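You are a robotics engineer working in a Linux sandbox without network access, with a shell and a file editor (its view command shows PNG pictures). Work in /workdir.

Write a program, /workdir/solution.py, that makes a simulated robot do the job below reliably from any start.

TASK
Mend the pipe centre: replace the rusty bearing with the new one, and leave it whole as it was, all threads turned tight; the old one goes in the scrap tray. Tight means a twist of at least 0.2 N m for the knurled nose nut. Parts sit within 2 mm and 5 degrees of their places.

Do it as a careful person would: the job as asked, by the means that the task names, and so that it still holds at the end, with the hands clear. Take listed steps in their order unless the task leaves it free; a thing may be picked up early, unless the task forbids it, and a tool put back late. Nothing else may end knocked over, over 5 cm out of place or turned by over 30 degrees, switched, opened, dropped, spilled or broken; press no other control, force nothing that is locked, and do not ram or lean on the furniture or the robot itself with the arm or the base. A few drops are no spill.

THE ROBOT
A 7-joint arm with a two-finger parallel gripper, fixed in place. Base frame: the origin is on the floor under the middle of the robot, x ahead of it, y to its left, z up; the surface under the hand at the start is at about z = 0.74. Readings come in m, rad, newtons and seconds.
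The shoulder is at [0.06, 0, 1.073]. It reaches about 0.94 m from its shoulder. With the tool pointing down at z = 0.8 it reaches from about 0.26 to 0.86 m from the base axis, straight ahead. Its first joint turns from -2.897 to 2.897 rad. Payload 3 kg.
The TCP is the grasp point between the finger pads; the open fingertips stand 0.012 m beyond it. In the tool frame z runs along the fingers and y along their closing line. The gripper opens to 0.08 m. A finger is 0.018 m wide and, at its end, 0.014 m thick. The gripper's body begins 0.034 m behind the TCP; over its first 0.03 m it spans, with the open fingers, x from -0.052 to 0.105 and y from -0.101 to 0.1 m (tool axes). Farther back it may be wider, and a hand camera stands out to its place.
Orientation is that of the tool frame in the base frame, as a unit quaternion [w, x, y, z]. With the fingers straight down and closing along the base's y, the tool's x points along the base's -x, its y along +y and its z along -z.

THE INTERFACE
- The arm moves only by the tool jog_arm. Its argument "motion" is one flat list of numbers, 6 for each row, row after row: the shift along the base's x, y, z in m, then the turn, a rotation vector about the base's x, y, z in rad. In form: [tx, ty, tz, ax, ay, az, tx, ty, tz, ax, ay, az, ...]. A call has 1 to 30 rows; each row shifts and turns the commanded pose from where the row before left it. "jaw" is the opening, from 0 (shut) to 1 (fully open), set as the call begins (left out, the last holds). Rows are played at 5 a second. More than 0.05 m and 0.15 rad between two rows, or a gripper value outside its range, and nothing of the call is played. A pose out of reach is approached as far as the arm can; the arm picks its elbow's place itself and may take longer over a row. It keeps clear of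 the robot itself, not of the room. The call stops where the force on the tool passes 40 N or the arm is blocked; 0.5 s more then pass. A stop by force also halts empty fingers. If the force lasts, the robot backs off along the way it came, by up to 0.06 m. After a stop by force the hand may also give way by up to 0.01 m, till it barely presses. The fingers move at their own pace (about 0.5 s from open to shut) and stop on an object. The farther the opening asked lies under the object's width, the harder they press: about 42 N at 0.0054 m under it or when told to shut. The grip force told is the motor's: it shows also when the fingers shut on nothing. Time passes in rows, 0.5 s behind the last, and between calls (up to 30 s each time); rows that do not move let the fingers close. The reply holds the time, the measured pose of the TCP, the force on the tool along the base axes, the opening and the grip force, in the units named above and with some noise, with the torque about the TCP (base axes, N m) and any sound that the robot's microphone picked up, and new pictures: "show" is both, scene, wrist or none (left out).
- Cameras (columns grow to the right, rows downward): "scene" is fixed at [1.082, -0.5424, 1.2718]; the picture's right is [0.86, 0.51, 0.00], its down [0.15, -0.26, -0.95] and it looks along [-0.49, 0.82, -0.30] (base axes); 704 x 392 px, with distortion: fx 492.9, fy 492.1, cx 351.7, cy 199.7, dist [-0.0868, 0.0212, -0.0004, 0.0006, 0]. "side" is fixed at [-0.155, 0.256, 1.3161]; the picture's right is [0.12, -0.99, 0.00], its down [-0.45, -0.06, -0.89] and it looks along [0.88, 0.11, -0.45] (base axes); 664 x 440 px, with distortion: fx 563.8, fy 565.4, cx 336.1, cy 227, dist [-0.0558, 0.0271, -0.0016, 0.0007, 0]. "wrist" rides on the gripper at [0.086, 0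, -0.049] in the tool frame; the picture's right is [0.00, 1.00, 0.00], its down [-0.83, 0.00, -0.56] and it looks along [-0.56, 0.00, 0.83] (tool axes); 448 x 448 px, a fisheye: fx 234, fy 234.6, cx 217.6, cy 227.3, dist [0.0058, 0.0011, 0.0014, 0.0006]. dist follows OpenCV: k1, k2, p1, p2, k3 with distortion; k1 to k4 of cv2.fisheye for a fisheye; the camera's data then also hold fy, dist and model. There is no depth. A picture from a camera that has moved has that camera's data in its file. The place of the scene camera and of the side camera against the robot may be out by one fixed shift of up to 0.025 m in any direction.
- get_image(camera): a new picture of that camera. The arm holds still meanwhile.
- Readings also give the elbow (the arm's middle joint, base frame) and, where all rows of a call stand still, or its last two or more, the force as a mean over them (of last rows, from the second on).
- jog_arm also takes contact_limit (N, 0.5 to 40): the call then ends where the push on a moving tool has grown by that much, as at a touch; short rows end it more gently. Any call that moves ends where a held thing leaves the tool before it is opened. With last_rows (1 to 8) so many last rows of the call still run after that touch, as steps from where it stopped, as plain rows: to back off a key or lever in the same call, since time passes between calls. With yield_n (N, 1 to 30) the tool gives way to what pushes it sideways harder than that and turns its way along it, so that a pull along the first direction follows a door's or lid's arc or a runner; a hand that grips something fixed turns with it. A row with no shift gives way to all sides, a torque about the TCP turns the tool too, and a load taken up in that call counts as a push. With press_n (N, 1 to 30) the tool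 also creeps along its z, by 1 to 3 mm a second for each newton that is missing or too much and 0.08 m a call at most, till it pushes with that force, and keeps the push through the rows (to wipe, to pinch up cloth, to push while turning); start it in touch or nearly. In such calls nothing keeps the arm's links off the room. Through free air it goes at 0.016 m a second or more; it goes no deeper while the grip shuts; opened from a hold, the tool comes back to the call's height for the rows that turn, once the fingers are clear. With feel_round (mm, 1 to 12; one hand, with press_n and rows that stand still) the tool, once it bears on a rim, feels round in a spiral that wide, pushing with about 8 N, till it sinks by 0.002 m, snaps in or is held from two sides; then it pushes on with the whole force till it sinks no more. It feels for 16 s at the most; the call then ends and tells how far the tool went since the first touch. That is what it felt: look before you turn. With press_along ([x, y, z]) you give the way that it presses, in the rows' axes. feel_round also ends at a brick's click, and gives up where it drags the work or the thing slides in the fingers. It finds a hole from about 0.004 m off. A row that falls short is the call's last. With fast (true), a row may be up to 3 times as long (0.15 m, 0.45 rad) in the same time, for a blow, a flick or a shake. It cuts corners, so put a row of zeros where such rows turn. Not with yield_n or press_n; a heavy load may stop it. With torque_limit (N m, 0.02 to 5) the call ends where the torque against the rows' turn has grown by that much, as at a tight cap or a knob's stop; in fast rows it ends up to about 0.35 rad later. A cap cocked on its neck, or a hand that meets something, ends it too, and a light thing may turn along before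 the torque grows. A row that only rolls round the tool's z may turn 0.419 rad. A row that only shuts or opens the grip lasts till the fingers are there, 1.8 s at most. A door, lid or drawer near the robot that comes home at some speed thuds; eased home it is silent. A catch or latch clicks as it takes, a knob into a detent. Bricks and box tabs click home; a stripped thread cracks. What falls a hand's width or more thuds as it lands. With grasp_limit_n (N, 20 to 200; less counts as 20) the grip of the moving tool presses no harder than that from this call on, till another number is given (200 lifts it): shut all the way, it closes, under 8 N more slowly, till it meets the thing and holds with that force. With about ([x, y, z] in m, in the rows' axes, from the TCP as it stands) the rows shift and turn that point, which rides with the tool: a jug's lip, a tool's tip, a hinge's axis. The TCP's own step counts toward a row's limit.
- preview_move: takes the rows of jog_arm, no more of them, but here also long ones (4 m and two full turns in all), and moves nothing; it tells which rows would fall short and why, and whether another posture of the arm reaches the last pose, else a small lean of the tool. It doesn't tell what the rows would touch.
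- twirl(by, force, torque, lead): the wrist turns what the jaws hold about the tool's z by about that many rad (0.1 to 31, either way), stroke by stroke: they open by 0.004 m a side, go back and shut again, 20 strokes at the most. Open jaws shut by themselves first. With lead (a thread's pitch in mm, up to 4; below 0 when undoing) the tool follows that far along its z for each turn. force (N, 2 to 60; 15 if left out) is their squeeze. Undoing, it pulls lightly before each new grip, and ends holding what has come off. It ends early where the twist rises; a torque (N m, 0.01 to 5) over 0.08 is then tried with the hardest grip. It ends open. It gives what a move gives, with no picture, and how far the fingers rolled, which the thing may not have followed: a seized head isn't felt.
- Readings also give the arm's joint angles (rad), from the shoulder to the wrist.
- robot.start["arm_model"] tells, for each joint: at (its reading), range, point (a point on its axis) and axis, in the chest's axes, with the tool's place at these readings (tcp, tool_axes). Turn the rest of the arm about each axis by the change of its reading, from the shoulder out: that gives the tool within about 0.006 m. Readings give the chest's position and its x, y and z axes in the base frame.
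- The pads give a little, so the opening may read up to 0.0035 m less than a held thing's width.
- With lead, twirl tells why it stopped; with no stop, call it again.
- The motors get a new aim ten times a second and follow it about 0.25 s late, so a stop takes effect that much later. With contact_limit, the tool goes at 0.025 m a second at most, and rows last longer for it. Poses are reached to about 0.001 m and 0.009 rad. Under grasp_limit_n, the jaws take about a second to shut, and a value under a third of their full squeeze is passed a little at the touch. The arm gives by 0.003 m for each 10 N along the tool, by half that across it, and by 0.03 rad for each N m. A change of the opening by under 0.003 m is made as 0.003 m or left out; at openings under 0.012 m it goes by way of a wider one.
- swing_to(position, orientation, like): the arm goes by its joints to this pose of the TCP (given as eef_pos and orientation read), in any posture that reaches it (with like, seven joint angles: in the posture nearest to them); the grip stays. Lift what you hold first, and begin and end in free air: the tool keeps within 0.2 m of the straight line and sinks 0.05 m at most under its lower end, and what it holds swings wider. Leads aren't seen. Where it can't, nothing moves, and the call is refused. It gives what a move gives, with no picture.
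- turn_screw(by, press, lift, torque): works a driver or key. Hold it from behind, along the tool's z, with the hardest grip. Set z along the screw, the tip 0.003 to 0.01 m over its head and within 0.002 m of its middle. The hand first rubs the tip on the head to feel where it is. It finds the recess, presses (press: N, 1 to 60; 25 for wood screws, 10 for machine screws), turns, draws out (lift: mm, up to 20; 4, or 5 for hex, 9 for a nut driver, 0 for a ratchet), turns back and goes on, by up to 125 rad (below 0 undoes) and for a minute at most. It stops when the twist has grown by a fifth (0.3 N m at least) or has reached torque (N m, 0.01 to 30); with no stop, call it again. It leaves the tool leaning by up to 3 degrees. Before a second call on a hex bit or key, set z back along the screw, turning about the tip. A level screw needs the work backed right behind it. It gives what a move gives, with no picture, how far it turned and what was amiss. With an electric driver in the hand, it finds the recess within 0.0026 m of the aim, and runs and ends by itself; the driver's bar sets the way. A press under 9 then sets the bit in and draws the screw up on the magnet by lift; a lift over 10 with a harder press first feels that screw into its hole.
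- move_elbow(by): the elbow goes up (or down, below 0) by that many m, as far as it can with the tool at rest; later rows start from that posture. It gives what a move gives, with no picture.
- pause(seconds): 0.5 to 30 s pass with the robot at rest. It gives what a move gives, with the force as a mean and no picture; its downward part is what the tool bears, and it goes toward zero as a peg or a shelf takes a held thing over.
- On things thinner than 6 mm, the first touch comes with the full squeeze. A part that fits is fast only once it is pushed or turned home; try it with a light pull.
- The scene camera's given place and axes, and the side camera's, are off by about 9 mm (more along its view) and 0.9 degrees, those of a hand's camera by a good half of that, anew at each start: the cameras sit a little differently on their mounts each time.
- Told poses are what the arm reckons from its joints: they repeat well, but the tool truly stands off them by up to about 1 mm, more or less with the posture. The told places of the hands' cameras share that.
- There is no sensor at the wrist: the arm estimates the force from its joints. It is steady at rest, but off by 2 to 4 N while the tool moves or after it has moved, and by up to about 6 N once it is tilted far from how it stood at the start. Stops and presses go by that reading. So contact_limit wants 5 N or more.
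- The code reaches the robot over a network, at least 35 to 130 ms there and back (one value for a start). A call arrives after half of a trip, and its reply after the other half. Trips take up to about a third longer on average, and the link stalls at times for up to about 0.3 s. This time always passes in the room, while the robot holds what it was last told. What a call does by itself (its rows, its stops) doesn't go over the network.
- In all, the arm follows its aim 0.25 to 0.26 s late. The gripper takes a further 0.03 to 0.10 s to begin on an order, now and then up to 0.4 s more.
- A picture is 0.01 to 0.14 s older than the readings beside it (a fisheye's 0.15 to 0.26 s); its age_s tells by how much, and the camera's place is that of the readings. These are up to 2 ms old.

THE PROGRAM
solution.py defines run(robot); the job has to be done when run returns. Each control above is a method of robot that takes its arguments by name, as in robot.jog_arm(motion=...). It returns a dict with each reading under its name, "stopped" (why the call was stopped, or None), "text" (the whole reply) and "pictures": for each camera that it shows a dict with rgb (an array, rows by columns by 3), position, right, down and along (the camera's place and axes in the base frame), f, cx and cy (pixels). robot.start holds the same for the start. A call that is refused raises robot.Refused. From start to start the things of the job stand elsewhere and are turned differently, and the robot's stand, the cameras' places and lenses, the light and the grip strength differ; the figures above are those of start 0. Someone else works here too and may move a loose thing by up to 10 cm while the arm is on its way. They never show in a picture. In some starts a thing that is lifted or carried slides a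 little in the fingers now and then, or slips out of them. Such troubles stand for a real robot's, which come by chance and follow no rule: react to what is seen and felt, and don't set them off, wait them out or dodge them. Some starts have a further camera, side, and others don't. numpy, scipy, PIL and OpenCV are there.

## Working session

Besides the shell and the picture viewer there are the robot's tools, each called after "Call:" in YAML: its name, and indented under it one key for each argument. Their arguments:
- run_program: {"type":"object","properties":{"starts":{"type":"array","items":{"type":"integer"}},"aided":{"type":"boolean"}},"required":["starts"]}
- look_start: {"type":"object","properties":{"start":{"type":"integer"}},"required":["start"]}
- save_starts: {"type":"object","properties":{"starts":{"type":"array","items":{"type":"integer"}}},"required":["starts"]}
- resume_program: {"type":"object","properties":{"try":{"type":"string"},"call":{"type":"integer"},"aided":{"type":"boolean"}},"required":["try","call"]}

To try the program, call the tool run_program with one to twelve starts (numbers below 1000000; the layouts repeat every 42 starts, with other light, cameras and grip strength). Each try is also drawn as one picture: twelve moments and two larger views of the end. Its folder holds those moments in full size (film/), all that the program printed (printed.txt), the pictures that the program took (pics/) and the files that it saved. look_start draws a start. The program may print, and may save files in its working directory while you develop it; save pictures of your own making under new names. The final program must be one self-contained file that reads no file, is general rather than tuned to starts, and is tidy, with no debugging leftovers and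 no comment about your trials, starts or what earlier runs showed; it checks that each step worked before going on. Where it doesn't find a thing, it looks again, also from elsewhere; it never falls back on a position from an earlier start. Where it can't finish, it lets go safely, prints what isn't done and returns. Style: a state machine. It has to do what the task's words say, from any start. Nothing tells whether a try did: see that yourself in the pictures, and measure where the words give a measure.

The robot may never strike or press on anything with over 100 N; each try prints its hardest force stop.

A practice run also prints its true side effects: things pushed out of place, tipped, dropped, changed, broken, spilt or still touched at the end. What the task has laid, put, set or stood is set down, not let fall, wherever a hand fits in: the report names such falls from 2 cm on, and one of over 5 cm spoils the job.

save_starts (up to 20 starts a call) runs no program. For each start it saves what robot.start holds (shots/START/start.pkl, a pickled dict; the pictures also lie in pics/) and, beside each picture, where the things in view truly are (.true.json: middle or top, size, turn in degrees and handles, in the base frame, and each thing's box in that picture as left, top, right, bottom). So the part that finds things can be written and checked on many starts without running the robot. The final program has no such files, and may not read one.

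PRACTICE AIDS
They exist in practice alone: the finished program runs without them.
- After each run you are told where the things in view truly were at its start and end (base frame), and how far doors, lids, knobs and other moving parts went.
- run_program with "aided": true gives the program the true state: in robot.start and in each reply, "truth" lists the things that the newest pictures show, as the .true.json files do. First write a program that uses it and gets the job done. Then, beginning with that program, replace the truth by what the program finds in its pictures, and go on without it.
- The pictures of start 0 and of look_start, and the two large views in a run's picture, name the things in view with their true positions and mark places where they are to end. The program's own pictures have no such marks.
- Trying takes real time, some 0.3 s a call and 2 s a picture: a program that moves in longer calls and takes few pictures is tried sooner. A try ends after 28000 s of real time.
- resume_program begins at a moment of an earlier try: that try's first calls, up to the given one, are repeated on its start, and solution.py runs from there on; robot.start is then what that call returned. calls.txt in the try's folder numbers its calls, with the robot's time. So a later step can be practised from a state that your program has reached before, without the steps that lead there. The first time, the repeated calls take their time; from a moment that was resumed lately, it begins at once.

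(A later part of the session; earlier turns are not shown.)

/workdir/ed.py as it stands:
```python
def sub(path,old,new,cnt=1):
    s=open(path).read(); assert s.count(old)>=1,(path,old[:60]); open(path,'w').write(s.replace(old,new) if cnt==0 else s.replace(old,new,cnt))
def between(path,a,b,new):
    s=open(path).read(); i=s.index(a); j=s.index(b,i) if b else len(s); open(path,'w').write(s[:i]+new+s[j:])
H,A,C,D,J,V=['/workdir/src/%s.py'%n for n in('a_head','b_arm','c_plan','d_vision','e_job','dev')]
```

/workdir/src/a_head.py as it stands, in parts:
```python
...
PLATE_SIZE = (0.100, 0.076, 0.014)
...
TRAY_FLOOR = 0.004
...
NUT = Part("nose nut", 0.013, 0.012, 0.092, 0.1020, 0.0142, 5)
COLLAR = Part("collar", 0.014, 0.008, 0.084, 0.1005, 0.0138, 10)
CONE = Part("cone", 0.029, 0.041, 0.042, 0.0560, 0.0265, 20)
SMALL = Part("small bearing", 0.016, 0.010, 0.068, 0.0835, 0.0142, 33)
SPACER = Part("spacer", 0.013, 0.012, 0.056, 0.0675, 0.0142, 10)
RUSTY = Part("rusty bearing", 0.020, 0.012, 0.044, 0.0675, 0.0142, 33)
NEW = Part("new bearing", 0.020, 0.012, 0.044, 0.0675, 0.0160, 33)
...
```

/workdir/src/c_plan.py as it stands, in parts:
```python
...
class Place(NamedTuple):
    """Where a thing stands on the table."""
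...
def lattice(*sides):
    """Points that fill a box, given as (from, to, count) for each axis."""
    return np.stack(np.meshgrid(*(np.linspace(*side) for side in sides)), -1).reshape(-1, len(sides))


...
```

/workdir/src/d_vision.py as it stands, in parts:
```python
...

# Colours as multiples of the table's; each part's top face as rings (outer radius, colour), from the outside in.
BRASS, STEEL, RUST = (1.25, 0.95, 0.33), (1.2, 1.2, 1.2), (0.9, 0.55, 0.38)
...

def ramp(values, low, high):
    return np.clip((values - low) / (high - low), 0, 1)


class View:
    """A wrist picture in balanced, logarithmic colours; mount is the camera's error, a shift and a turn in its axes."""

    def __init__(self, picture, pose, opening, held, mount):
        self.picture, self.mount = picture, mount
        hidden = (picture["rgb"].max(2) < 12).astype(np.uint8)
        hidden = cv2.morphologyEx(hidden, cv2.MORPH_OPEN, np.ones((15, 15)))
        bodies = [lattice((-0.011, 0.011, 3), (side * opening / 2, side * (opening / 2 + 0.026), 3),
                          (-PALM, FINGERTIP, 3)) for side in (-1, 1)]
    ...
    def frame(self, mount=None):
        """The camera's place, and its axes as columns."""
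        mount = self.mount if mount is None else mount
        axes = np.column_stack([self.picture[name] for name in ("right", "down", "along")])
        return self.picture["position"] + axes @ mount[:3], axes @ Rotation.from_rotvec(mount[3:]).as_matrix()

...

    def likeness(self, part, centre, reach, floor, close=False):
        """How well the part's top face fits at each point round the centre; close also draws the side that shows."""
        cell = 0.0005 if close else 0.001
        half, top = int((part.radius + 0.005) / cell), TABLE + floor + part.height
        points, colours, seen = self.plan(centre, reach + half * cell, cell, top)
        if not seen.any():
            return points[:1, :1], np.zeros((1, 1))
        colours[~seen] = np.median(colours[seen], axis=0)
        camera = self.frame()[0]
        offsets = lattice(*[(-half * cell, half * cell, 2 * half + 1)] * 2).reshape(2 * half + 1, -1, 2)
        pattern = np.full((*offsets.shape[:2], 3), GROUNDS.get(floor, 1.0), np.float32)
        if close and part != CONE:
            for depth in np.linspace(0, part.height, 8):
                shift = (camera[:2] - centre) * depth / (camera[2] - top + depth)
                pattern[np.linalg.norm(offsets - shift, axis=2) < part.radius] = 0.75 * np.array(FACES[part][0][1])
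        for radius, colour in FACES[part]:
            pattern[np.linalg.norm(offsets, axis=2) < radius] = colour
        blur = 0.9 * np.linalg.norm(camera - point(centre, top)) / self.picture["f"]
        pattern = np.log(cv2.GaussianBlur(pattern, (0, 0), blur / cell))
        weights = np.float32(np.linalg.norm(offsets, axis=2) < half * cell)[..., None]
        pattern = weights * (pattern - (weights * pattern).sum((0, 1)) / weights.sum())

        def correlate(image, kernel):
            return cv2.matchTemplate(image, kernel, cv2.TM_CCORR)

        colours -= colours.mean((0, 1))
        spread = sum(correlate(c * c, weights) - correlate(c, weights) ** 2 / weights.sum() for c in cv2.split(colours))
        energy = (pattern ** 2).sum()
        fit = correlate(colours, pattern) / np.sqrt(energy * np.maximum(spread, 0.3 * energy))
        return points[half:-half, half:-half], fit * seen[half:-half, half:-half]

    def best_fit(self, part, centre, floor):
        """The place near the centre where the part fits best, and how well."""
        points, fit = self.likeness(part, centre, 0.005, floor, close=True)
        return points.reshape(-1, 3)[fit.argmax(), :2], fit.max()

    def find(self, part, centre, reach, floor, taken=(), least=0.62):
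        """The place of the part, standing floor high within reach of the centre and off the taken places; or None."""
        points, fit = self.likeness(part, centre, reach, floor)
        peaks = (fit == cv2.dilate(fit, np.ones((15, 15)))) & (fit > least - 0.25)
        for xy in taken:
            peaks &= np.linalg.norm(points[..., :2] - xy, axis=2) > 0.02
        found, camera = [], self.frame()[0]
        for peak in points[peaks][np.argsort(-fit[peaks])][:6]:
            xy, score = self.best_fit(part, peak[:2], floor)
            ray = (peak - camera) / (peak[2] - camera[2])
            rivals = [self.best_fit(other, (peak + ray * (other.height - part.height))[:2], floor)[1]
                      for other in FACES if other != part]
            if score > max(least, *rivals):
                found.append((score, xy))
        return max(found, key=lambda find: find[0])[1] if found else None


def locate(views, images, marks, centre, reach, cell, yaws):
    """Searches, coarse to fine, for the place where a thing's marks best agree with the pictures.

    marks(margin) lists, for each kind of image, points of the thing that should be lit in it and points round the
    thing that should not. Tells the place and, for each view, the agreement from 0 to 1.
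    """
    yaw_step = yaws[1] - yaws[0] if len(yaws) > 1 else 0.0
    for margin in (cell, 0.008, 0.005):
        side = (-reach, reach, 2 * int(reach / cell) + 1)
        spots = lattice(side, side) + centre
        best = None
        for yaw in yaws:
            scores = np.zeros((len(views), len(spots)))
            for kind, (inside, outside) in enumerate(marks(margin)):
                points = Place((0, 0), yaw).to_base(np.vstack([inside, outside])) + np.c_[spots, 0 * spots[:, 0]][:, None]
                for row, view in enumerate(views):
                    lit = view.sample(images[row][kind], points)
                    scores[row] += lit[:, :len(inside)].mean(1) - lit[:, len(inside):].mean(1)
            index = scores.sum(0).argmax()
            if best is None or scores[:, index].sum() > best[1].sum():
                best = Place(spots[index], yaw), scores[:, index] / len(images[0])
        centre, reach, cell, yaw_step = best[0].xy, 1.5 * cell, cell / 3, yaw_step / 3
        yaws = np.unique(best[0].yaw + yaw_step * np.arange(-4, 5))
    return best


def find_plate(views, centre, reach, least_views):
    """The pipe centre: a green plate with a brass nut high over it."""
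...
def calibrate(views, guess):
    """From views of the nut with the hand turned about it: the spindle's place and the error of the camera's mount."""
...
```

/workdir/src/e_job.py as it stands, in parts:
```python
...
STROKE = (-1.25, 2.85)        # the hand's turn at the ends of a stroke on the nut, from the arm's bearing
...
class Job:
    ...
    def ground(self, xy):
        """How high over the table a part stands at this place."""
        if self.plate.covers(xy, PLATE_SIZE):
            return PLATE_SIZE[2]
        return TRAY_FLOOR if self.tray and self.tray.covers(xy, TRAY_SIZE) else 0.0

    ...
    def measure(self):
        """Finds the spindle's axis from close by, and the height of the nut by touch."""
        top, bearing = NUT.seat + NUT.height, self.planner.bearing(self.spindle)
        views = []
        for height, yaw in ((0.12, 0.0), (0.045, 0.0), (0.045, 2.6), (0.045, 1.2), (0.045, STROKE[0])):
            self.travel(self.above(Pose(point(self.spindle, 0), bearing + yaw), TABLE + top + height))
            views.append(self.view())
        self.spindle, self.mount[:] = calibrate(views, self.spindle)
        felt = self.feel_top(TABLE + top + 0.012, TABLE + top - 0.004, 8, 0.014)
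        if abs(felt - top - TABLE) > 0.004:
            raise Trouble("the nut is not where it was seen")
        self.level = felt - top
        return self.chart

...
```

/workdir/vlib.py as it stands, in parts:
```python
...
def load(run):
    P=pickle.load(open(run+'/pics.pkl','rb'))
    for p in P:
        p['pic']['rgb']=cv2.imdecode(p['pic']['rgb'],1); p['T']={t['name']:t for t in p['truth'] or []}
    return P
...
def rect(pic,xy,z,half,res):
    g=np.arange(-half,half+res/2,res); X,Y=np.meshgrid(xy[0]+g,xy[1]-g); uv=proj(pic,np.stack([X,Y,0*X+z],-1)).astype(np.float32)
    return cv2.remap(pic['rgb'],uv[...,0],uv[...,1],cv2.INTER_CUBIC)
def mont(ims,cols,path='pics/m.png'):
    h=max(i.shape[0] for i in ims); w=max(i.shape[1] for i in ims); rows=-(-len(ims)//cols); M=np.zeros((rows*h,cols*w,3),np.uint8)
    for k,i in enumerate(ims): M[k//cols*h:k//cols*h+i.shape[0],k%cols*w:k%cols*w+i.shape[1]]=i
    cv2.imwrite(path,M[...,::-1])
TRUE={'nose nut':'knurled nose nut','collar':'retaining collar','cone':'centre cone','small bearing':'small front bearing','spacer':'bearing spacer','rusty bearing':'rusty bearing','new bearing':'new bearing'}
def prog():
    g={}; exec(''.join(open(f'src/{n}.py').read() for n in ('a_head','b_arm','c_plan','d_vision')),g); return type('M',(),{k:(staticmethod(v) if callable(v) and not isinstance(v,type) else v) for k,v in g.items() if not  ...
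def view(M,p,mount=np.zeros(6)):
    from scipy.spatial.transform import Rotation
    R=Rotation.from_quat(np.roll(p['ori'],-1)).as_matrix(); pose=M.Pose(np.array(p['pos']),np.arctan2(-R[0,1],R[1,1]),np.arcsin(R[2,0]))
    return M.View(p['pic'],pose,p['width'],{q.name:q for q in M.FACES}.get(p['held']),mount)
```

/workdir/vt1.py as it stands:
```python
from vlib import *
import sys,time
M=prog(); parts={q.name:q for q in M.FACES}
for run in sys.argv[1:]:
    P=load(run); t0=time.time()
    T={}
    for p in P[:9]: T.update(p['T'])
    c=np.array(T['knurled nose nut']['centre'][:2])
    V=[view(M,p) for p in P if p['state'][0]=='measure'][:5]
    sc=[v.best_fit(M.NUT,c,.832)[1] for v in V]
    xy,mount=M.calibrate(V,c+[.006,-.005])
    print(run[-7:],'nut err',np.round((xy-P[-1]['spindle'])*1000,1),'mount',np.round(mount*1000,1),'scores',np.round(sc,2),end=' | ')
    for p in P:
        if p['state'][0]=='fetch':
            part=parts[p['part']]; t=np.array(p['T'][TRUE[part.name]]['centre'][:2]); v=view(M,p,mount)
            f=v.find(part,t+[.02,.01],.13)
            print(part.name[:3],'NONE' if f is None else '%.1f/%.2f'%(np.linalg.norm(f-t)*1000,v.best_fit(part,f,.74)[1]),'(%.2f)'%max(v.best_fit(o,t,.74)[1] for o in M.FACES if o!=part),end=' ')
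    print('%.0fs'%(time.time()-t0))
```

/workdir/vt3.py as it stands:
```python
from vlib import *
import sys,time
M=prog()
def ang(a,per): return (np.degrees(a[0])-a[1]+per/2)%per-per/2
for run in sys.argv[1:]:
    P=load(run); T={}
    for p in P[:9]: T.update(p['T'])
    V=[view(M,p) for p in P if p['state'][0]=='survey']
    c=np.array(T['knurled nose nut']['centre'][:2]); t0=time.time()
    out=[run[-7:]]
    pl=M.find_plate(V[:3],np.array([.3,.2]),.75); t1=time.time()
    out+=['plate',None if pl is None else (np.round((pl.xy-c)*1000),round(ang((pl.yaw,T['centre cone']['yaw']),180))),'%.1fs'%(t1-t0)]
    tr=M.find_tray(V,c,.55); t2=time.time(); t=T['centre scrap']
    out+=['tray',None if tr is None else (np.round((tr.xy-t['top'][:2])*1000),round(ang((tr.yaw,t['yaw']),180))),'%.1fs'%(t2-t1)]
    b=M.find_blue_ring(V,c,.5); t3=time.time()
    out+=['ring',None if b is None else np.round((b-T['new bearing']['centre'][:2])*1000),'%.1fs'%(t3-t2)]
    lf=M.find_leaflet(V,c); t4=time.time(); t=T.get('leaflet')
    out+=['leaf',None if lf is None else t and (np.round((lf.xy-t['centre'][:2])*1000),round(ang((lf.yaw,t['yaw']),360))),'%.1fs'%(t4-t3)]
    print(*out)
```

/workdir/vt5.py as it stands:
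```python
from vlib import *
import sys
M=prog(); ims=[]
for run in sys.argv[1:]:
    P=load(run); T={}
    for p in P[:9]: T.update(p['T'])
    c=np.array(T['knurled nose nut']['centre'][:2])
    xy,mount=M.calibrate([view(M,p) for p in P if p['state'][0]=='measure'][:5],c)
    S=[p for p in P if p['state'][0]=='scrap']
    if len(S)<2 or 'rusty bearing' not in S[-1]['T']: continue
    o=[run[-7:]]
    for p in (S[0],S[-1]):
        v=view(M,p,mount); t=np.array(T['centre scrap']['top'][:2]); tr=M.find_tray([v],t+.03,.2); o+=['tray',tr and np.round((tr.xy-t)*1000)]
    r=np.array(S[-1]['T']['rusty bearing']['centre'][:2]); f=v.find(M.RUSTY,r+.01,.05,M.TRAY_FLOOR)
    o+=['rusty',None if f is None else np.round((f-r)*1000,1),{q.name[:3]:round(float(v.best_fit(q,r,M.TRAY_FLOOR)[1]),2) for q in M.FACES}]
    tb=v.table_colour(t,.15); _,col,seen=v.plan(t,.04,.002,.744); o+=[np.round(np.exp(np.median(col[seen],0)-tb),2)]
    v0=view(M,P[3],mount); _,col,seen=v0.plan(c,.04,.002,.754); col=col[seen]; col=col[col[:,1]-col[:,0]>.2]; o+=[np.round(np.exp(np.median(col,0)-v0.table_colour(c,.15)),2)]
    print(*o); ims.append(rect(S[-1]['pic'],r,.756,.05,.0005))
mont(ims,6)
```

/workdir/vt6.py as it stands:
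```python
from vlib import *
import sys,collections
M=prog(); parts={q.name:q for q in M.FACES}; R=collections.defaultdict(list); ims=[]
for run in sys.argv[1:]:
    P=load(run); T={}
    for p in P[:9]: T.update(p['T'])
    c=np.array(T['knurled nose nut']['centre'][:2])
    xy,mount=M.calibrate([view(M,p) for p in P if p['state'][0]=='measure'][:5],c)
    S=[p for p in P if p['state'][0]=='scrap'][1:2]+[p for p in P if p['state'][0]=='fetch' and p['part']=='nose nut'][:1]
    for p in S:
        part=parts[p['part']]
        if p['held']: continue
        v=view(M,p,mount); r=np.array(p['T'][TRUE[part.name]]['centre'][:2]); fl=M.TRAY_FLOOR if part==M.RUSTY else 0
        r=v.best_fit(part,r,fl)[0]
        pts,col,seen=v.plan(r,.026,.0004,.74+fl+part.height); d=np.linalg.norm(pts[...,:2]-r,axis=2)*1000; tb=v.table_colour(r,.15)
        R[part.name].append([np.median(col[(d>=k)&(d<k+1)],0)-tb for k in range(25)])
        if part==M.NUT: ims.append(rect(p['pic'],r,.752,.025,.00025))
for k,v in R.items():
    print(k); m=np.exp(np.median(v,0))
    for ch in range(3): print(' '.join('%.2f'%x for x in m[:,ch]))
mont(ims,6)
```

View /workdir/pics/m.png

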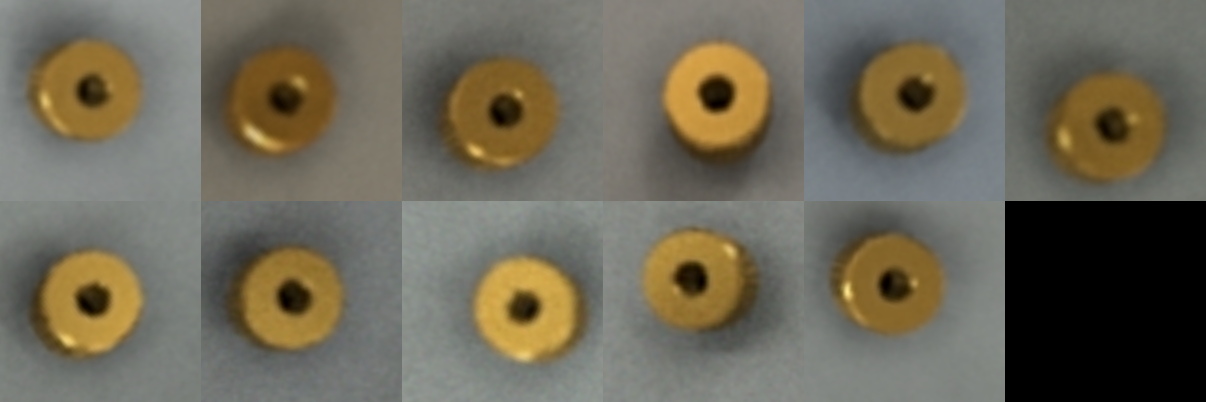

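```bash
cd /workdir && python3 - <<'E'
from ed import *
between(D,"# Colours as multiples","def ramp",'''# Colours as multiples of the table's. Each part's top face is a row of rings (outer radius, colour), from the outside
# in; a bore shows the shaded ground.
BRASS, STEEL, RUST, BLACK, BORE = (1.15, 0.87, 0.35), (1.2, 1.2, 1.2), (0.88, 0.6, 0.46), (0.4, 0.4, 0.4), None
GROUNDS = {TRAY_FLOOR: (0.86, 0.36, 0.33), PLATE_SIZE[2]: (0.4, 0.58, 0.5)}
FACES = {
    NUT: ((0.013, BRASS), (0.004, (0.32, 0.24, 0.09))),
    COLLAR: ((0.014, BLACK), (0.0042, (0.17, 0.17, 0.17))),
    CONE: ((0.0185, STEEL), (0.009, BORE)),
    SMALL: ((0.016, STEEL), (0.0137, BLACK), (0.0088, STEEL), (0.006, BORE)),
    SPACER: ((0.013, BRASS), (0.0087, BORE)),
    RUSTY: ((0.02, RUST), (0.0175, (0.5, 0.44, 0.4)), (0.012, RUST), (0.0085, BORE)),
    NEW: ((0.02, STEEL), (0.0175, (0.45, 0.7, 1.2)), (0.0115, STEEL), (0.0085, BORE)),
}


''')
sub(D,"        pattern = np.full((*offsets.shape[:2], 3), GROUNDS.get(floor, 1.0), np.float32)\n","        ground = np.array(GROUNDS.get(floor, (1.0, 1.0, 1.0)))\n        pattern = np.full((*offsets.shape[:2], 3), ground, np.float32)\n")
sub(D,"< radius] = colour\n","< radius] = colour or 0.36 * ground\n")
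sub(D,'''            index = scores.sum(0).argmax()
            if best is None or scores[:, index].sum() > best[1].sum():
                best = Place(spots[index], yaw), scores[:, index] / len(images[0])
''','''            totals = scores.sum(0) / len(images[0])
            index = totals.argmax()
            if best is None or totals[index] > best[1].sum():
                alike = (totals > 0.98 * totals[index] - 1e-6) & (np.abs(spots - spots[index]).max(1) < 0.012)
                alike[index] = True
                best = Place(spots[alike].mean(0), yaw), scores[:, index] / len(images[0])
''')
E
sed -i 's/M.find_plate(V\[:3\],np.array(\[.3,.2\]),.75)/M.find_plate(V[:3],np.array([.06,0]),.9,2)/' vt3.py
sed -i "s/v.best_fit(M.NUT,c,.832)/v.best_fit(M.NUT,c,.092)/; s/t+\[.02,.01\],.13)/t+[.02,.01],.13,0)/; s/f,.74)/f,0)/; s/t,.74)/t,0)/" vt1.py
python3 vt5.py runs/013_* runs/015_* | cut -c1-175; python3 vt3.py runs/013_* runs/015_* | sed 's/array//g'; python3 vt1.py runs/013_* runs/015_* | sed 's/mount.*scores//'
```

```text
start19 tray [-3.  5.] tray [-5.  5.] rusty None {'nos': 0.15, 'col': 0.36, 'con': 0.11, 'sma': 0.41, 'spa': 0.86, 'rus': 0.83, 'new': 0.76} [0.92 0.4  0.36] [0.48 0.64 0.56]
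start26 tray [-4.  3.] tray [5. 4.] rusty None {'nos': 0.24, 'col': 0.43, 'con': 0.22, 'sma': 0.42, 'spa': 0.84, 'rus': 0.73, 'new': 0.57} [0.84 0.39 0.36] [0.46 0.64 0.55]
_start1 tray [-4.  1.] tray [3. 9.] rusty None {'nos': 0.19, 'col': 0.31, 'con': 0.16, 'sma': 0.41, 'spa': 0.85, 'rus': 0.71, 'new': 0.55} [0.86 0.39 0.35] [0.48 0.65 0.56]
start10 tray [-1.  3.] tray [1. 3.] rusty None {'nos': 0.12, 'col': 0.4, 'con': 0.15, 'sma': 0.39, 'spa': 0.88, 'rus': 0.81, 'new': 0.64} [0.87 0.46 0.42] [0.4  0.54 0.46]
start12 tray [-4.  4.] tray [1. 3.] rusty None {'nos': 0.23, 'col': 0.36, 'con': 0.08, 'sma': 0.38, 'spa': 0.84, 'rus': 0.69, 'new': 0.53} [0.9  0.38 0.35] [0.43 0.58 0.51]
start16 tray [-2.  2.] tray [-2.  3.] rusty None {'nos': 0.19, 'col': -0.08, 'con': -0.02, 'sma': 0.12, 'spa': -0.02, 'rus': -0.05, 'new': 0.08} [1.12 0.42 0.38] [0.48 0.64 0.
start22 tray [2. 3.] tray [7. 3.] rusty None {'nos': 0.23, 'col': 0.37, 'con': 0.1, 'sma': 0.41, 'spa': 0.85, 'rus': 0.73, 'new': 0.57} [0.83 0.37 0.33] [0.48 0.64 0.55]
start31 tray [-5.  0.] tray [-5. -3.] rusty None {'nos': 0.19, 'col': 0.41, 'con': 0.05, 'sma': 0.43, 'spa': 0.84, 'rus': 0.79, 'new': 0.67} [0.91 0.39 0.36] [0.48 0.64 0.56]
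start36 tray [-1.  5.] tray [3. 6.] rusty None {'nos': 0.24, 'col': 0.41, 'con': 0.24, 'sma': 0.44, 'spa': 0.84, 'rus': 0.72, 'new': 0.56} [0.88 0.38 0.34] [0.46 0.63 0.54]
_start4 tray [-5.  1.] tray [-5.  1.] rusty None {'nos': 0.16, 'col': 0.32, 'con': 0.22, 'sma': 0.39, 'spa': 0.86, 'rus': 0.8, 'new': 0.67} [0.85 0.35 0.32] [0.45 0.61 0.53]
_start7 tray [-1.  2.] tray [1. 3.] rusty None {'nos': 0.12, 'col': 0.39, 'con': 0.05, 'sma': 0.36, 'spa': 0.86, 'rus': 0.8, 'new': 0.62} [0.9  0.44 0.41] [0.41 0.56 0.48]
_start9 tray [2. 5.] tray [3. 3.] rusty None {'nos': 0.19, 'col': 0.33, 'con': 0.25, 'sma': 0.39, 'spa': 0.85, 'rus': 0.7, 'new': 0.55} [0.87 0.37 0.33] [0.5  0.68 0.58]
start19 plate (([1., 2.]), 0) 1.2s tray (([5., 7.]), -1) 0.3s ring [-0.  3.] 0.2s leaf (([5., 4.]), -1) 1.2s
start26 plate (([-5., -3.]), 75) 1.1s tray (([-6.,  2.]), -2) 0.3s ring [-2.  3.] 0.2s leaf (([-0.,  0.]), 0) 0.9s
_start1 plate (([-3., -5.]), 2) 1.1s tray (([-0., -3.]), 1) 0.3s ring [-4.  0.] 0.1s leaf (([5., 1.]), 0) 0.9s
start10 plate (([-3., -7.]), 72) 1.1s tray (([ 2., -1.]), -1) 0.3s ring [ 5. -5.] 0.2s leaf (([-2., -1.]), 0) 0.9s
start12 plate (([ 4., -3.]), 2) 1.1s tray (([5., 3.]), 0) 0.3s ring [ 675. -308.] 0.2s leaf (([6., 8.]), 0) 0.9s
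start16 plate (([2., 4.]), -2) 1.1s tray (([9., 6.]), 0) 0.3s ring [ 4. 10.] 0.2s leaf (([7., 9.]), 1) 0.9s
start22 plate (([-3., -8.]), -3) 1.1s tray (([  1., -12.]), 0) 0.3s ring [  0. -10.] 0.2s leaf (([  2., -11.]), 0) 1.1s
start31 plate (([-2., -6.]), 2) 1.1s tray (([-3.,  0.]), 0) 0.3s ring [-2. -3.] 0.2s leaf (([1., 2.]), -1) 0.9s
start36 plate (([-3., -6.]), -2) 1.1s tray (([ 1., -0.]), 0) 0.3s ring [-1. -3.] 0.2s leaf (([ 5., -2.]), 1) 0.9s
_start4 plate (([-6., -5.]), 2) 1.1s tray (([1., 3.]), -1) 0.3s ring [-2. -2.] 0.1s leaf (([1., 3.]), 0) 0.9s
_start7 plate None 1.1s tray (([ 3., -2.]), 0) 0.3s ring [ 5. -2.] 0.2s leaf (([7., 1.]), 1) 0.9s
_start9 plate (([-2.,  8.]), 0) 1.1s tray (([1., 9.]), -1) 0.3s ring [-2.  4.] 0.2s leaf (([0., 6.]), 0) 0.9s
start19 nut err [ 0.3 -0.2]  [0.79 0.86 0.83 0.8  0.54] | new 1.1/0.87 (0.51) spa 0.5/0.82 (0.68) sma 1.0/0.87 (0.47) con 0.7/0.87 (0.32) col 2.5/0.97 (0.75) nos 1.1/0.89 (0.58) 3s
start26 nut err [ 0.  -0.3]  [0.77 0.83 0.87 0.81 0.5 ] | new 0.5/0.85 (0.56) spa 0.5/0.80 (0.64) sma 1.0/0.90 (0.59) con 0.5/0.84 (0.24) col 1.0/0.97 (0.73) nos 0.7/0.82 (0.57) 3s
_start1 nut err [-0.5 -0.1]  [0.75 0.8  0.86 0.78 0.48] | new 0.7/0.86 (0.49) new 1.1/0.89 (0.54) spa 0.5/0.79 (0.62) sma 0.7/0.86 (0.48) con 0.0/0.84 (0.24) col 0.7/0.95 (0.73) nos 1.6/0.89 (0.56) 4s
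start10 nut err [-0.1  0.6]  [0.82 0.86 0.78 0.68 0.82] | new 0.7/0.85 (0.61) spa 1.6/0.80 (0.69) sma 1.1/0.86 (0.60) con 1.1/0.86 (0.30) col 1.0/0.95 (0.73) nos 0.0/0.80 (0.37) 4s
start12 nut err [ 0.1 -0.3]  [0.81 0.88 0.84 0.81 0.53] | new 1.1/0.86 (0.48) new 0.7/0.88 (0.51) spa 1.4/0.84 (0.67) sma 0.7/0.88 (0.49) con 0.7/0.86 (0.26) col 0.7/0.97 (0.73) nos 1.0/0.89 (0.56) 4s
start16 nut err [ 0.  -0.1]  [0.78 0.81 0.74 0.81 0.31] | 1s
start22 nut err [-0.4 -0.5]  [0.74 0.79 0.89 0.74 0.49] | new 1.6/0.86 (0.54) spa 1.6/0.80 (0.65) sma 0.5/0.90 (0.60) con 1.1/0.84 (0.36) col 1.0/0.93 (0.76) nos 1.8/0.87 (0.53) 4s
start31 nut err [ 0.4 -0.5]  [0.77 0.8  0.83 0.8  0.51] | new 0.5/0.87 (0.49) new 0.5/0.85 (0.56) new 1.4/0.87 (0.50) new 0.5/0.88 (0.66) new 0.7/0.88 (0.50) spa 1.8/0.83 (0.67) sma 1.0/0.88 (0.47) con 0.7/0.80 (0.36) col 1.1/0.97 (0.74) nos 0.0/0.78 (0.36) 5s
start36 nut err [ 0.1 -0.4]  [0.74 0.77 0.87 0.82 0.5 ] | new 0.7/0.85 (0.53) new 1.0/0.90 (0.53) spa 2.0/0.83 (0.66) sma 1.0/0.87 (0.49) con 1.6/0.84 (0.20) col 1.0/0.97 (0.73) nos 1.6/0.82 (0.40) 4s
_start4 nut err [-0.2 -0.4]  [0.73 0.59 0.78 0.74 0.4 ] | new 0.7/0.85 (0.52) new 1.6/0.85 (0.56) spa 1.1/0.84 (0.63) sma 0.5/0.88 (0.54) con 0.7/0.86 (0.17) col 1.5/0.96 (0.73) nos 0.5/0.76 (0.30) 4s
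_start7 nut err [0.4 0.2]  [0.79 0.87 0.82 0.6  0.84] | new 0.5/0.85 (0.58) new 1.1/0.83 (0.58) spa 0.7/0.82 (0.65) sma 1.5/0.74 (0.58) con 1.0/0.86 (0.31) col 0.7/0.96 (0.72) nos 1.1/0.88 (0.54) 4s
_start9 nut err [-0.1 -0. ]  [0.8  0.72 0.84 0.82 0.52] | new 0.0/0.87 (0.55) spa 1.1/0.82 (0.67) sma 1.1/0.90 (0.54) con 0.5/0.85 (0.33) col 1.0/0.97 (0.73) nos 0.0/0.88 (0.58) 3s
```

```bash
cd /workdir && cat > vt7.py <<'E'
from vlib import *
M=prog(); ims=[]
for run in ('runs/015_start16','runs/015_start4','runs/015_start7','runs/013_start26'):
    P=load(run); c=P[-1]['spindle']
    for p in [p for p in P if p['state'][0]=='measure'][:5]: ims.append(rect(p['pic'],c,.844,.03,.0003))
mont(ims,5)
E
python3 vt7.py
```

```text
(no output)
```

View /workdir/pics/m.png

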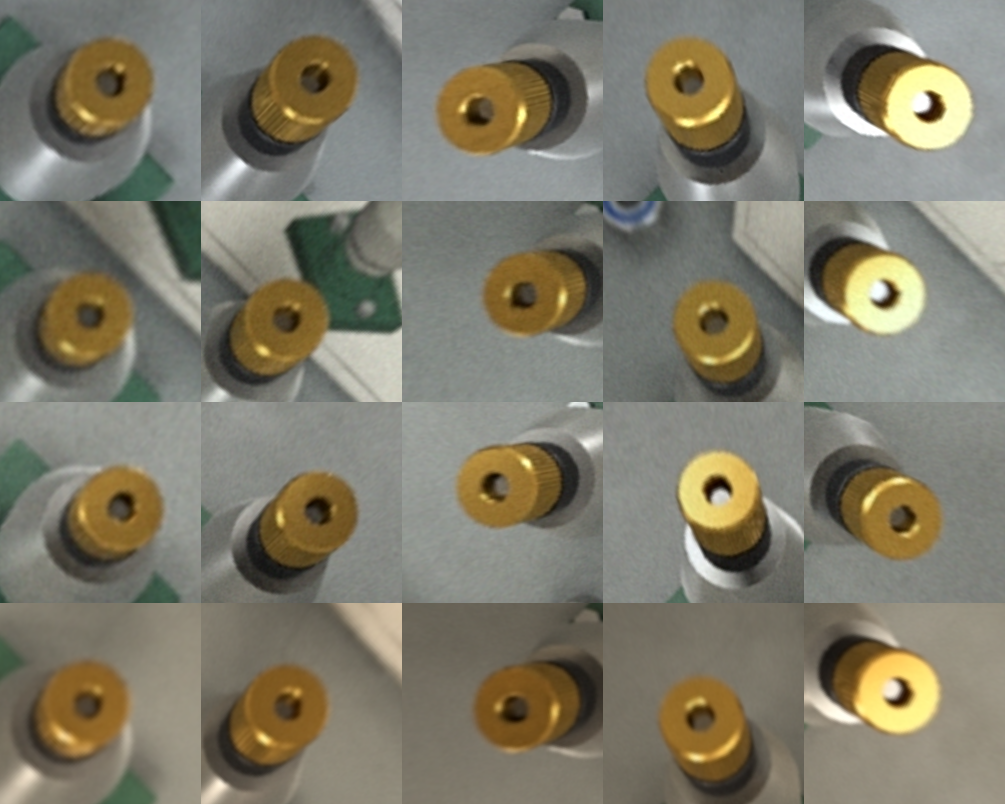

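```bash
cd /workdir && python3 - <<'E'
from ed import *
sub(D,'''    def likeness(self, part, centre, reach, floor, close=False):
        """How well the part's top face fits at each point round the centre; close also draws the side that shows."""
''','''    def likeness(self, part, centre, reach, floor, radius, close=False):
        """How well the part's face fits, out to the radius, at each point round the centre; close also draws its side."""
''')
sub(D,"int((part.radius + 0.005) / cell)","int((radius + 0.005) / cell)")
sub(D,"        for radius, colour in FACES[part]:\n            pattern[np.linalg.norm(offsets, axis=2) < radius]","        for ring, colour in FACES[part]:\n            pattern[np.linalg.norm(offsets, axis=2) < ring]")
sub(D,"    def best_fit(self, part, centre, floor):","    def best_fit(self, part, centre, floor, radius=0.0):")
sub(D,"self.likeness(part, centre, 0.005, floor, close=True)","self.likeness(part, centre, 0.005, floor, max(radius, part.radius), close=True)")
sub(D,"self.likeness(part, centre, reach, floor)","self.likeness(part, centre, reach, floor, part.radius)")
sub(D,"part.height))[:2], floor)[1]","part.height))[:2], floor, part.radius)[1]")
sub(J,"((0.12, 0.0), (0.045, 0.0), (0.045, 2.6), (0.045, 1.2), (0.045, STROKE[0]))","((0.12, 0.0), *((0.045, yaw) for yaw in (0.0, 2.6, 1.75, 0.9, STROKE[0])))")
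E
cat > vt8.py <<'E'
from vlib import *
import sys,time
M=prog()
for run in sys.argv[1:]:
    P=load(run); T={}
    for p in P[:9]: T.update(p['T'])
    c=np.array(T['knurled nose nut']['centre'][:2]); b=np.array(T['new bearing']['centre'][:2])
    xy,mount=M.calibrate([view(M,p) for p in P if p['state'][0]=='measure'][:6],c); o=[run[-7:]]; t0=time.time()
    V=[view(M,p,mount) for p in P if p['state'][0]=='survey']
    for v in V:
        f=v.find(M.NEW,c,.42,0,[c]); g=v.find(M.NEW,c,.42,0,[c,b],least=.4)
        o+=['None' if f is None else '%.0fmm'%(np.linalg.norm(f-b)*1000),'%.2f'%v.best_fit(M.NEW,b,0)[1],'(%s) |'%('-' if g is None else '%.2f'%v.best_fit(M.NEW,g,0)[1])]
    pl=M.find_plate(V,c,.02,2)
    print(*o,pl and round((np.degrees(pl.yaw)-T['centre cone']['yaw']+90)%180-90),'%.1fs'%(time.time()-t0))
E
python3 vt5.py runs/013_* runs/015_* | cut -c38-150;python3 vt8.py runs/013_* runs/015_*
```

```text
 rusty [-1.5  0.5] {'nos': 0.15, 'col': 0.36, 'con': 0.11, 'sma': 0.41, 'spa': 0.86, 'rus': 0.83, 'new': 0.76} [0
usty [-0.5  0. ] {'nos': 0.24, 'col': 0.43, 'con': 0.22, 'sma': 0.42, 'spa': 0.84, 'rus': 0.73, 'new': 0.57} [0.8
usty [ 0.5 -1. ] {'nos': 0.19, 'col': 0.31, 'con': 0.16, 'sma': 0.41, 'spa': 0.85, 'rus': 0.71, 'new': 0.55} [0.8
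usty [0.  0.5] {'nos': 0.12, 'col': 0.4, 'con': 0.15, 'sma': 0.39, 'spa': 0.88, 'rus': 0.81, 'new': 0.64} [0.87 0
usty [ 0.5 -1. ] {'nos': 0.23, 'col': 0.36, 'con': 0.08, 'sma': 0.38, 'spa': 0.84, 'rus': 0.69, 'new': 0.53} [0.9
 rusty None {'nos': 0.19, 'col': -0.08, 'con': -0.02, 'sma': 0.12, 'spa': -0.02, 'rus': -0.05, 'new': 0.08} [1.12
ty [-1.5 -1. ] {'nos': 0.23, 'col': 0.37, 'con': 0.1, 'sma': 0.41, 'spa': 0.85, 'rus': 0.73, 'new': 0.57} [0.83 0
 rusty [ 0.  -1.5] {'nos': 0.19, 'col': 0.41, 'con': 0.05, 'sma': 0.43, 'spa': 0.84, 'rus': 0.79, 'new': 0.67} [0
usty [-0.5  0. ] {'nos': 0.24, 'col': 0.41, 'con': 0.24, 'sma': 0.44, 'spa': 0.84, 'rus': 0.72, 'new': 0.56} [0.8
 rusty [ 0. -1.] {'nos': 0.16, 'col': 0.32, 'con': 0.22, 'sma': 0.39, 'spa': 0.86, 'rus': 0.8, 'new': 0.67} [0.85
usty [0. 0.] {'nos': 0.12, 'col': 0.39, 'con': 0.05, 'sma': 0.36, 'spa': 0.86, 'rus': 0.8, 'new': 0.62} [0.9  0.4
ty [0.  0.5] {'nos': 0.19, 'col': 0.33, 'con': 0.25, 'sma': 0.39, 'spa': 0.85, 'rus': 0.7, 'new': 0.55} [0.87 0.3
start19 5mm 0.81 (0.54) | 3mm 0.89 (0.56) | 8mm 0.71 (0.51) | 1mm 0.89 (0.80) | -3 7.2s
start26 2mm 0.86 (-) | None 0.56 (-) | None 0.00 (-) | 657mm 0.80 (0.83) | 2 7.0s
_start1 3mm 0.88 (-) | 9mm 0.63 (0.54) | 421mm 0.00 (0.65) | 4mm 0.88 (0.81) | -2 7.2s
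start10 3mm 0.88 (-) | 1mm 0.78 (0.50) | 73mm 0.15 (0.69) | 2mm 0.92 (0.57) | 2 8.2s
start12 2mm 0.83 (-) | None 0.00 (-) | 533mm 0.00 (0.71) | 433mm 0.79 (0.83) | -2 8.7s
start16 1mm 0.88 (0.55) | 4mm 0.78 (-) | None 0.00 (0.55) | 0mm 0.85 (0.81) | -2 7.7s
start22 8mm 0.72 (0.54) | 5mm 0.84 (-) | 8mm 0.76 (-) | 4mm 0.83 (-) | 0 8.0s
start31 4mm 0.81 (0.63) | 2mm 0.83 (0.55) | 298mm 0.00 (0.69) | 2mm 0.89 (0.84) | -2 8.1s
start36 None 0.00 (-) | 5mm 0.78 (-) | None 0.39 (-) | 3mm 0.84 (0.83) | -2 7.7s
_start4 5mm 0.78 (-) | None 0.59 (-) | None 0.00 (-) | 2mm 0.83 (0.78) | -72 7.3s
_start7 2mm 0.83 (0.64) | 6mm 0.87 (0.57) | 35mm -0.00 (0.66) | 3mm 0.89 (0.51) | 2 7.6s
_start9 607mm 0.71 (0.82) | 1mm 0.89 (0.80) | 4mm 0.86 (0.68) | 2mm 0.79 (0.77) | -3 7.6s
```

```bash
cd /workdir && cat > vt9.py <<'E'
from vlib import *
M=prog(); ims=[]
for run,k in (('runs/013_start26',3),('runs/015_start12',3),('runs/015_start9',0),('runs/015_start31',3),('runs/015_start12',2),('runs/015_start31',2)):
    P=load(run); T={}
    for p in P[:9]: T.update(p['T'])
    c=np.array(T['knurled nose nut']['centre'][:2]); b=np.array(T['new bearing']['centre'][:2])
    v=view(M,P[k]); g=v.find(M.NEW,c,.42,0,[c,b],least=.4); ims.append(rect(P[k]['pic'],g,.752,.07,.0007)); print(g-c)
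mont(ims,6)
E
python3 vt9.py
```

```text
[0.381 0.173]
[0.2545 0.2995]
[ 0.343 -0.152]
[0.2335 0.3465]
[ 0.142 -0.164]
[ 0.245 -0.137]
```

View /workdir/pics/m.png

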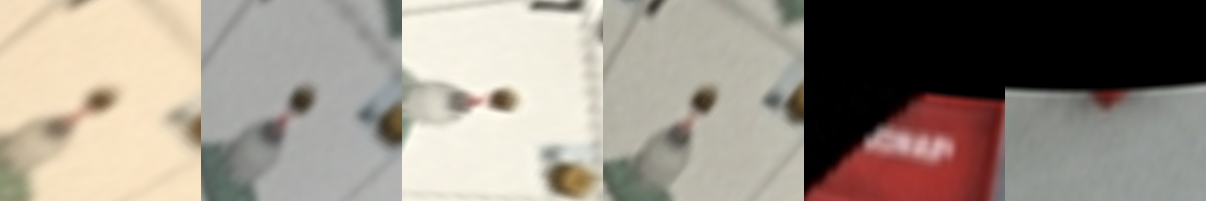

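```bash
cd /workdir && python3 - <<'E'
from ed import *
sub(D,"class View:",'''def vivid(colours):
    """Logarithmic colours with more weight on hue than on brightness."""
    return colours + CHROMA * (colours - colours.mean(-1, keepdims=True))


class View:''')
sub(D,"GROUNDS = {","CHROMA = 1.0\nGROUNDS = {")
sub(D,"pattern = np.log(cv2.GaussianBlur(pattern, (0, 0), blur / cell))","pattern = vivid(np.log(cv2.GaussianBlur(pattern, (0, 0), blur / cell)))")
sub(D,"        colours -= colours.mean((0, 1))\n","        colours = vivid(colours - colours.mean((0, 1)))\n")
sub(D,"        return points[half:-half, half:-half], fit * seen[half:-half, half:-half]","        return points[half:-half, half:-half], fit * (correlate(np.float32(seen), weights) > 0.85 * weights.sum())")
E
cat > vt10.py <<'E'
from vlib import *
import sys,collections
M=prog(); G=M.find_plate.__globals__; parts={q.name:q for q in M.FACES}; D=[]
for run in sys.argv[1:]:
    P=load(run); T={}
    for p in P[:9]: T.update(p['T'])
    c=np.array(T['knurled nose nut']['centre'][:2]); b=np.array(T['new bearing']['centre'][:2])
    xy,mount=M.calibrate([view(M,p) for p in P if p['state'][0]=='measure'][:6],c)
    v=view(M,P[3],mount); D.append(('far new',v,M.NEW,b,0))
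    g=v.find(M.NEW,c,.42,0,[c,b],least=.4)
    if g is not None: D.append(('false new',v,M.NEW,g,0))
    for p in [p for p in P if p['state'][0]=='scrap'][1:2]+[p for p in P if p['state'][0]=='fetch']:
        q=parts[p['part']]
        if not p['held']: D.append((q.name,view(M,p,mount),q,np.array(p['T'][TRUE[q.name]]['centre'][:2]),.004 if q==M.RUSTY else 0))
for k in (0,.7,1.5,2.5):
    G['CHROMA']=k; R=collections.defaultdict(list)
    for n,v,q,xy,fl in D:
        xy,s=v.best_fit(q,xy,fl); R[n].append((s,s-max(v.best_fit(o,xy,fl,q.radius)[1] for o in M.FACES if o!=q)))
    print(k,*['%s %.2f-%.2f m%.2f|'%(n[:7],np.min(r,0)[0],np.max(r,0)[0],np.min(r,0)[1]) for n,r in R.items()])
E
python3 vt10.py runs/013_* runs/015_*
```

```text
0 far new 0.79-0.92 m0.12| rusty b 0.69-0.83 m0.07| new bea 0.83-0.90 m0.25| spacer 0.79-0.84 m0.12| small b 0.73-0.90 m0.19| cone 0.80-0.87 m0.48| collar 0.93-0.98 m0.19| nose nu 0.76-0.89 m0.25|
0.7 far new 0.79-0.92 m0.17| rusty b 0.68-0.83 m0.07| new bea 0.82-0.91 m0.34| spacer 0.73-0.80 m0.11| small b 0.73-0.90 m0.19| cone 0.80-0.87 m0.51| collar 0.93-0.98 m0.23| nose nu 0.83-0.91 m0.35|
1.5 far new 0.79-0.92 m0.24| rusty b 0.68-0.83 m0.09| new bea 0.83-0.93 m0.44| spacer 0.67-0.78 m0.04| small b 0.73-0.90 m0.19| cone 0.80-0.87 m0.53| collar 0.93-0.98 m0.23| nose nu 0.86-0.92 m0.42|
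2.5 far new 0.80-0.93 m0.34| rusty b 0.67-0.83 m0.10| new bea 0.84-0.95 m0.50| spacer 0.64-0.77 m-0.04| small b 0.73-0.89 m0.19| cone 0.80-0.86 m0.55| collar 0.93-0.97 m0.23| nose nu 0.89-0.93 m0.45|
```

```bash
cd /workdir && sed -e "s/S=\[p for p in P if p\['state'\]\[0\]=='scrap'\].*/S=[p for p in P if p['state'][0]=='fetch' and p['part'] in('spacer','small bearing','cone')]/" -e "s/if part==M.NUT: ims/if part==M.SPACER: ims/" vt6.py > vt6b.py && python3 vt6b.py runs/013_* runs/015_*
```

```text
spacer
0.29 0.30 0.30 0.33 0.33 0.34 0.38 0.49 0.68 0.94 1.06 1.08 0.99 0.89 0.82 0.80 0.81 0.83 0.84 0.86 0.88 0.91 0.93 0.94 0.95
0.29 0.28 0.29 0.32 0.32 0.32 0.33 0.38 0.52 0.72 0.82 0.84 0.80 0.77 0.77 0.77 0.78 0.81 0.84 0.87 0.89 0.92 0.93 0.94 0.95
0.28 0.27 0.26 0.26 0.26 0.24 0.22 0.21 0.27 0.36 0.42 0.46 0.53 0.61 0.68 0.74 0.78 0.81 0.83 0.86 0.90 0.92 0.93 0.95 0.96
small bearing
0.22 0.22 0.24 0.30 0.39 0.57 0.90 1.06 1.00 0.70 0.47 0.41 0.49 0.75 1.02 1.02 0.90 0.81 0.80 0.81 0.84 0.86 0.89 0.91 0.93
0.22 0.23 0.25 0.29 0.38 0.55 0.87 1.02 0.96 0.67 0.45 0.40 0.47 0.72 0.98 0.99 0.88 0.81 0.80 0.82 0.84 0.86 0.89 0.91 0.94
0.23 0.23 0.25 0.29 0.37 0.53 0.84 1.00 0.92 0.64 0.44 0.39 0.44 0.70 0.96 0.96 0.87 0.80 0.80 0.82 0.85 0.87 0.89 0.92 0.94
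cone
0.36 0.36 0.36 0.35 0.35 0.35 0.35 0.35 0.54 0.83 1.08 1.16 1.17 1.17 1.17 1.16 1.16 1.16 1.11 1.02 0.93 0.89 0.87 0.88 0.88
0.36 0.35 0.35 0.35 0.36 0.35 0.35 0.35 0.53 0.79 1.03 1.10 1.11 1.12 1.12 1.12 1.12 1.11 1.08 1.00 0.92 0.88 0.87 0.87 0.88
0.34 0.34 0.34 0.34 0.34 0.34 0.33 0.34 0.50 0.78 0.99 1.04 1.05 1.05 1.05 1.05 1.05 1.05 1.03 0.97 0.90 0.87 0.87 0.88 0.88
```

View /workdir/pics/m.png

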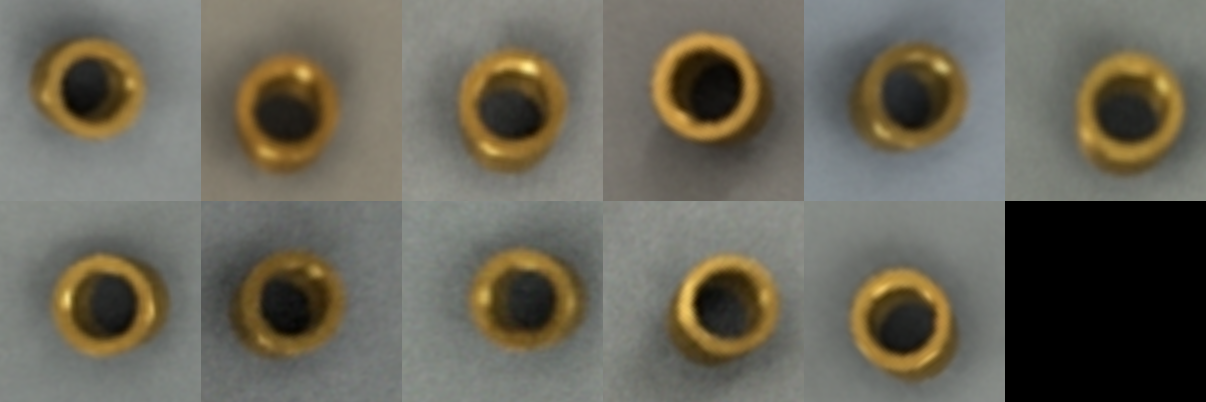

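```bash
cd /workdir && python3 - <<'E'
from ed import *
between(D,"# Colours as multiples","def ramp",'''# Colours as multiples of the table's. Each part's top face is a row of rings (outer radius, colour), from the outside
# in; the last is its bore.
BRASS, STEEL, RUST, BLACK = (1.15, 0.87, 0.35), (1.2, 1.2, 1.2), (0.88, 0.6, 0.46), (0.4, 0.4, 0.4)
SHADE = 0.3
CHROMA = 1.0
GROUNDS = {TRAY_FLOOR: (0.86, 0.36, 0.33), PLATE_SIZE[2]: (0.4, 0.58, 0.5)}
FACES = {
    NUT: ((0.013, BRASS), (0.004, BRASS)),
    COLLAR: ((0.014, BLACK), (0.0042, BLACK)),
    CONE: ((0.0185, STEEL), (0.009, STEEL)),
    SMALL: ((0.016, STEEL), (0.0137, BLACK), (0.0088, STEEL), (0.006, STEEL)),
    SPACER: ((0.013, BRASS), (0.0087, BRASS)),
    RUSTY: ((0.02, RUST), (0.0175, (0.5, 0.44, 0.4)), (0.012, RUST), (0.0085, RUST)),
    NEW: ((0.02, STEEL), (0.0175, (0.45, 0.7, 1.2)), (0.0115, STEEL), (0.0085, STEEL)),
}


''')
between(D,"        camera = self.frame()[0]\n        offsets","        blur = 0.9",'''        camera = self.frame()[0]
        offsets = lattice(*[(-half * cell, half * cell, 2 * half + 1)] * 2).reshape(2 * half + 1, -1, 2)
        foot = (camera[:2] - centre) * part.height / (camera[2] - top + part.height) if close else np.zeros(2)
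        pattern = draw(part, offsets, foot, GROUNDS.get(floor, (1.0, 1.0, 1.0)))
''')
sub(D,"class View:",'''def draw(part, offsets, foot, ground):
    """The part's colours at the offsets from the middle of its top, when its foot shows at the given offset."""
    def within(radius, middle=0.0):
        return np.linalg.norm(offsets - middle, axis=2) < radius

    *rings, (bore, wall) = FACES[part]
    pattern = np.full((*offsets.shape[:2], 3), ground, np.float32)
    for share in np.linspace(0, 1, 8) if part != CONE else ():
        pattern[within(part.radius, share * foot)] = np.multiply(0.75, rings[0][1])
    for radius, colour in rings:
        pattern[within(radius)] = colour
    pattern[within(bore)] = np.multiply(SHADE, wall)
    pattern[within(bore) & within(bore, foot)] = np.multiply(SHADE, ground)
    return pattern


class View:''')
E
python3 vt10.py runs/013_* runs/015_*
```

```text
0 far new 0.81-0.94 m0.12| rusty b 0.71-0.84 m0.08| new bea 0.85-0.91 m0.25| spacer 0.83-0.88 m0.15| small b 0.77-0.92 m0.23| cone 0.80-0.87 m0.40| collar 0.91-0.97 m0.18| nose nu 0.72-0.87 m0.22|
0.7 far new 0.81-0.94 m0.17| rusty b 0.71-0.84 m0.06| new bea 0.84-0.93 m0.34| spacer 0.83-0.88 m0.20| small b 0.77-0.91 m0.25| cone 0.80-0.87 m0.42| collar 0.91-0.97 m0.20| nose nu 0.80-0.88 m0.26|
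1.5 far new 0.81-0.94 m0.25| rusty b 0.70-0.84 m0.07| new bea 0.85-0.94 m0.41| spacer 0.83-0.89 m0.16| small b 0.77-0.91 m0.25| cone 0.80-0.87 m0.44| collar 0.91-0.97 m0.20| nose nu 0.83-0.89 m0.29|
2.5 far new 0.79-0.94 m0.35| rusty b 0.70-0.85 m0.08| new bea 0.86-0.95 m0.49| spacer 0.84-0.90 m0.13| small b 0.77-0.91 m0.25| cone 0.80-0.86 m0.47| collar 0.91-0.97 m0.20| nose nu 0.86-0.90 m0.30|
```

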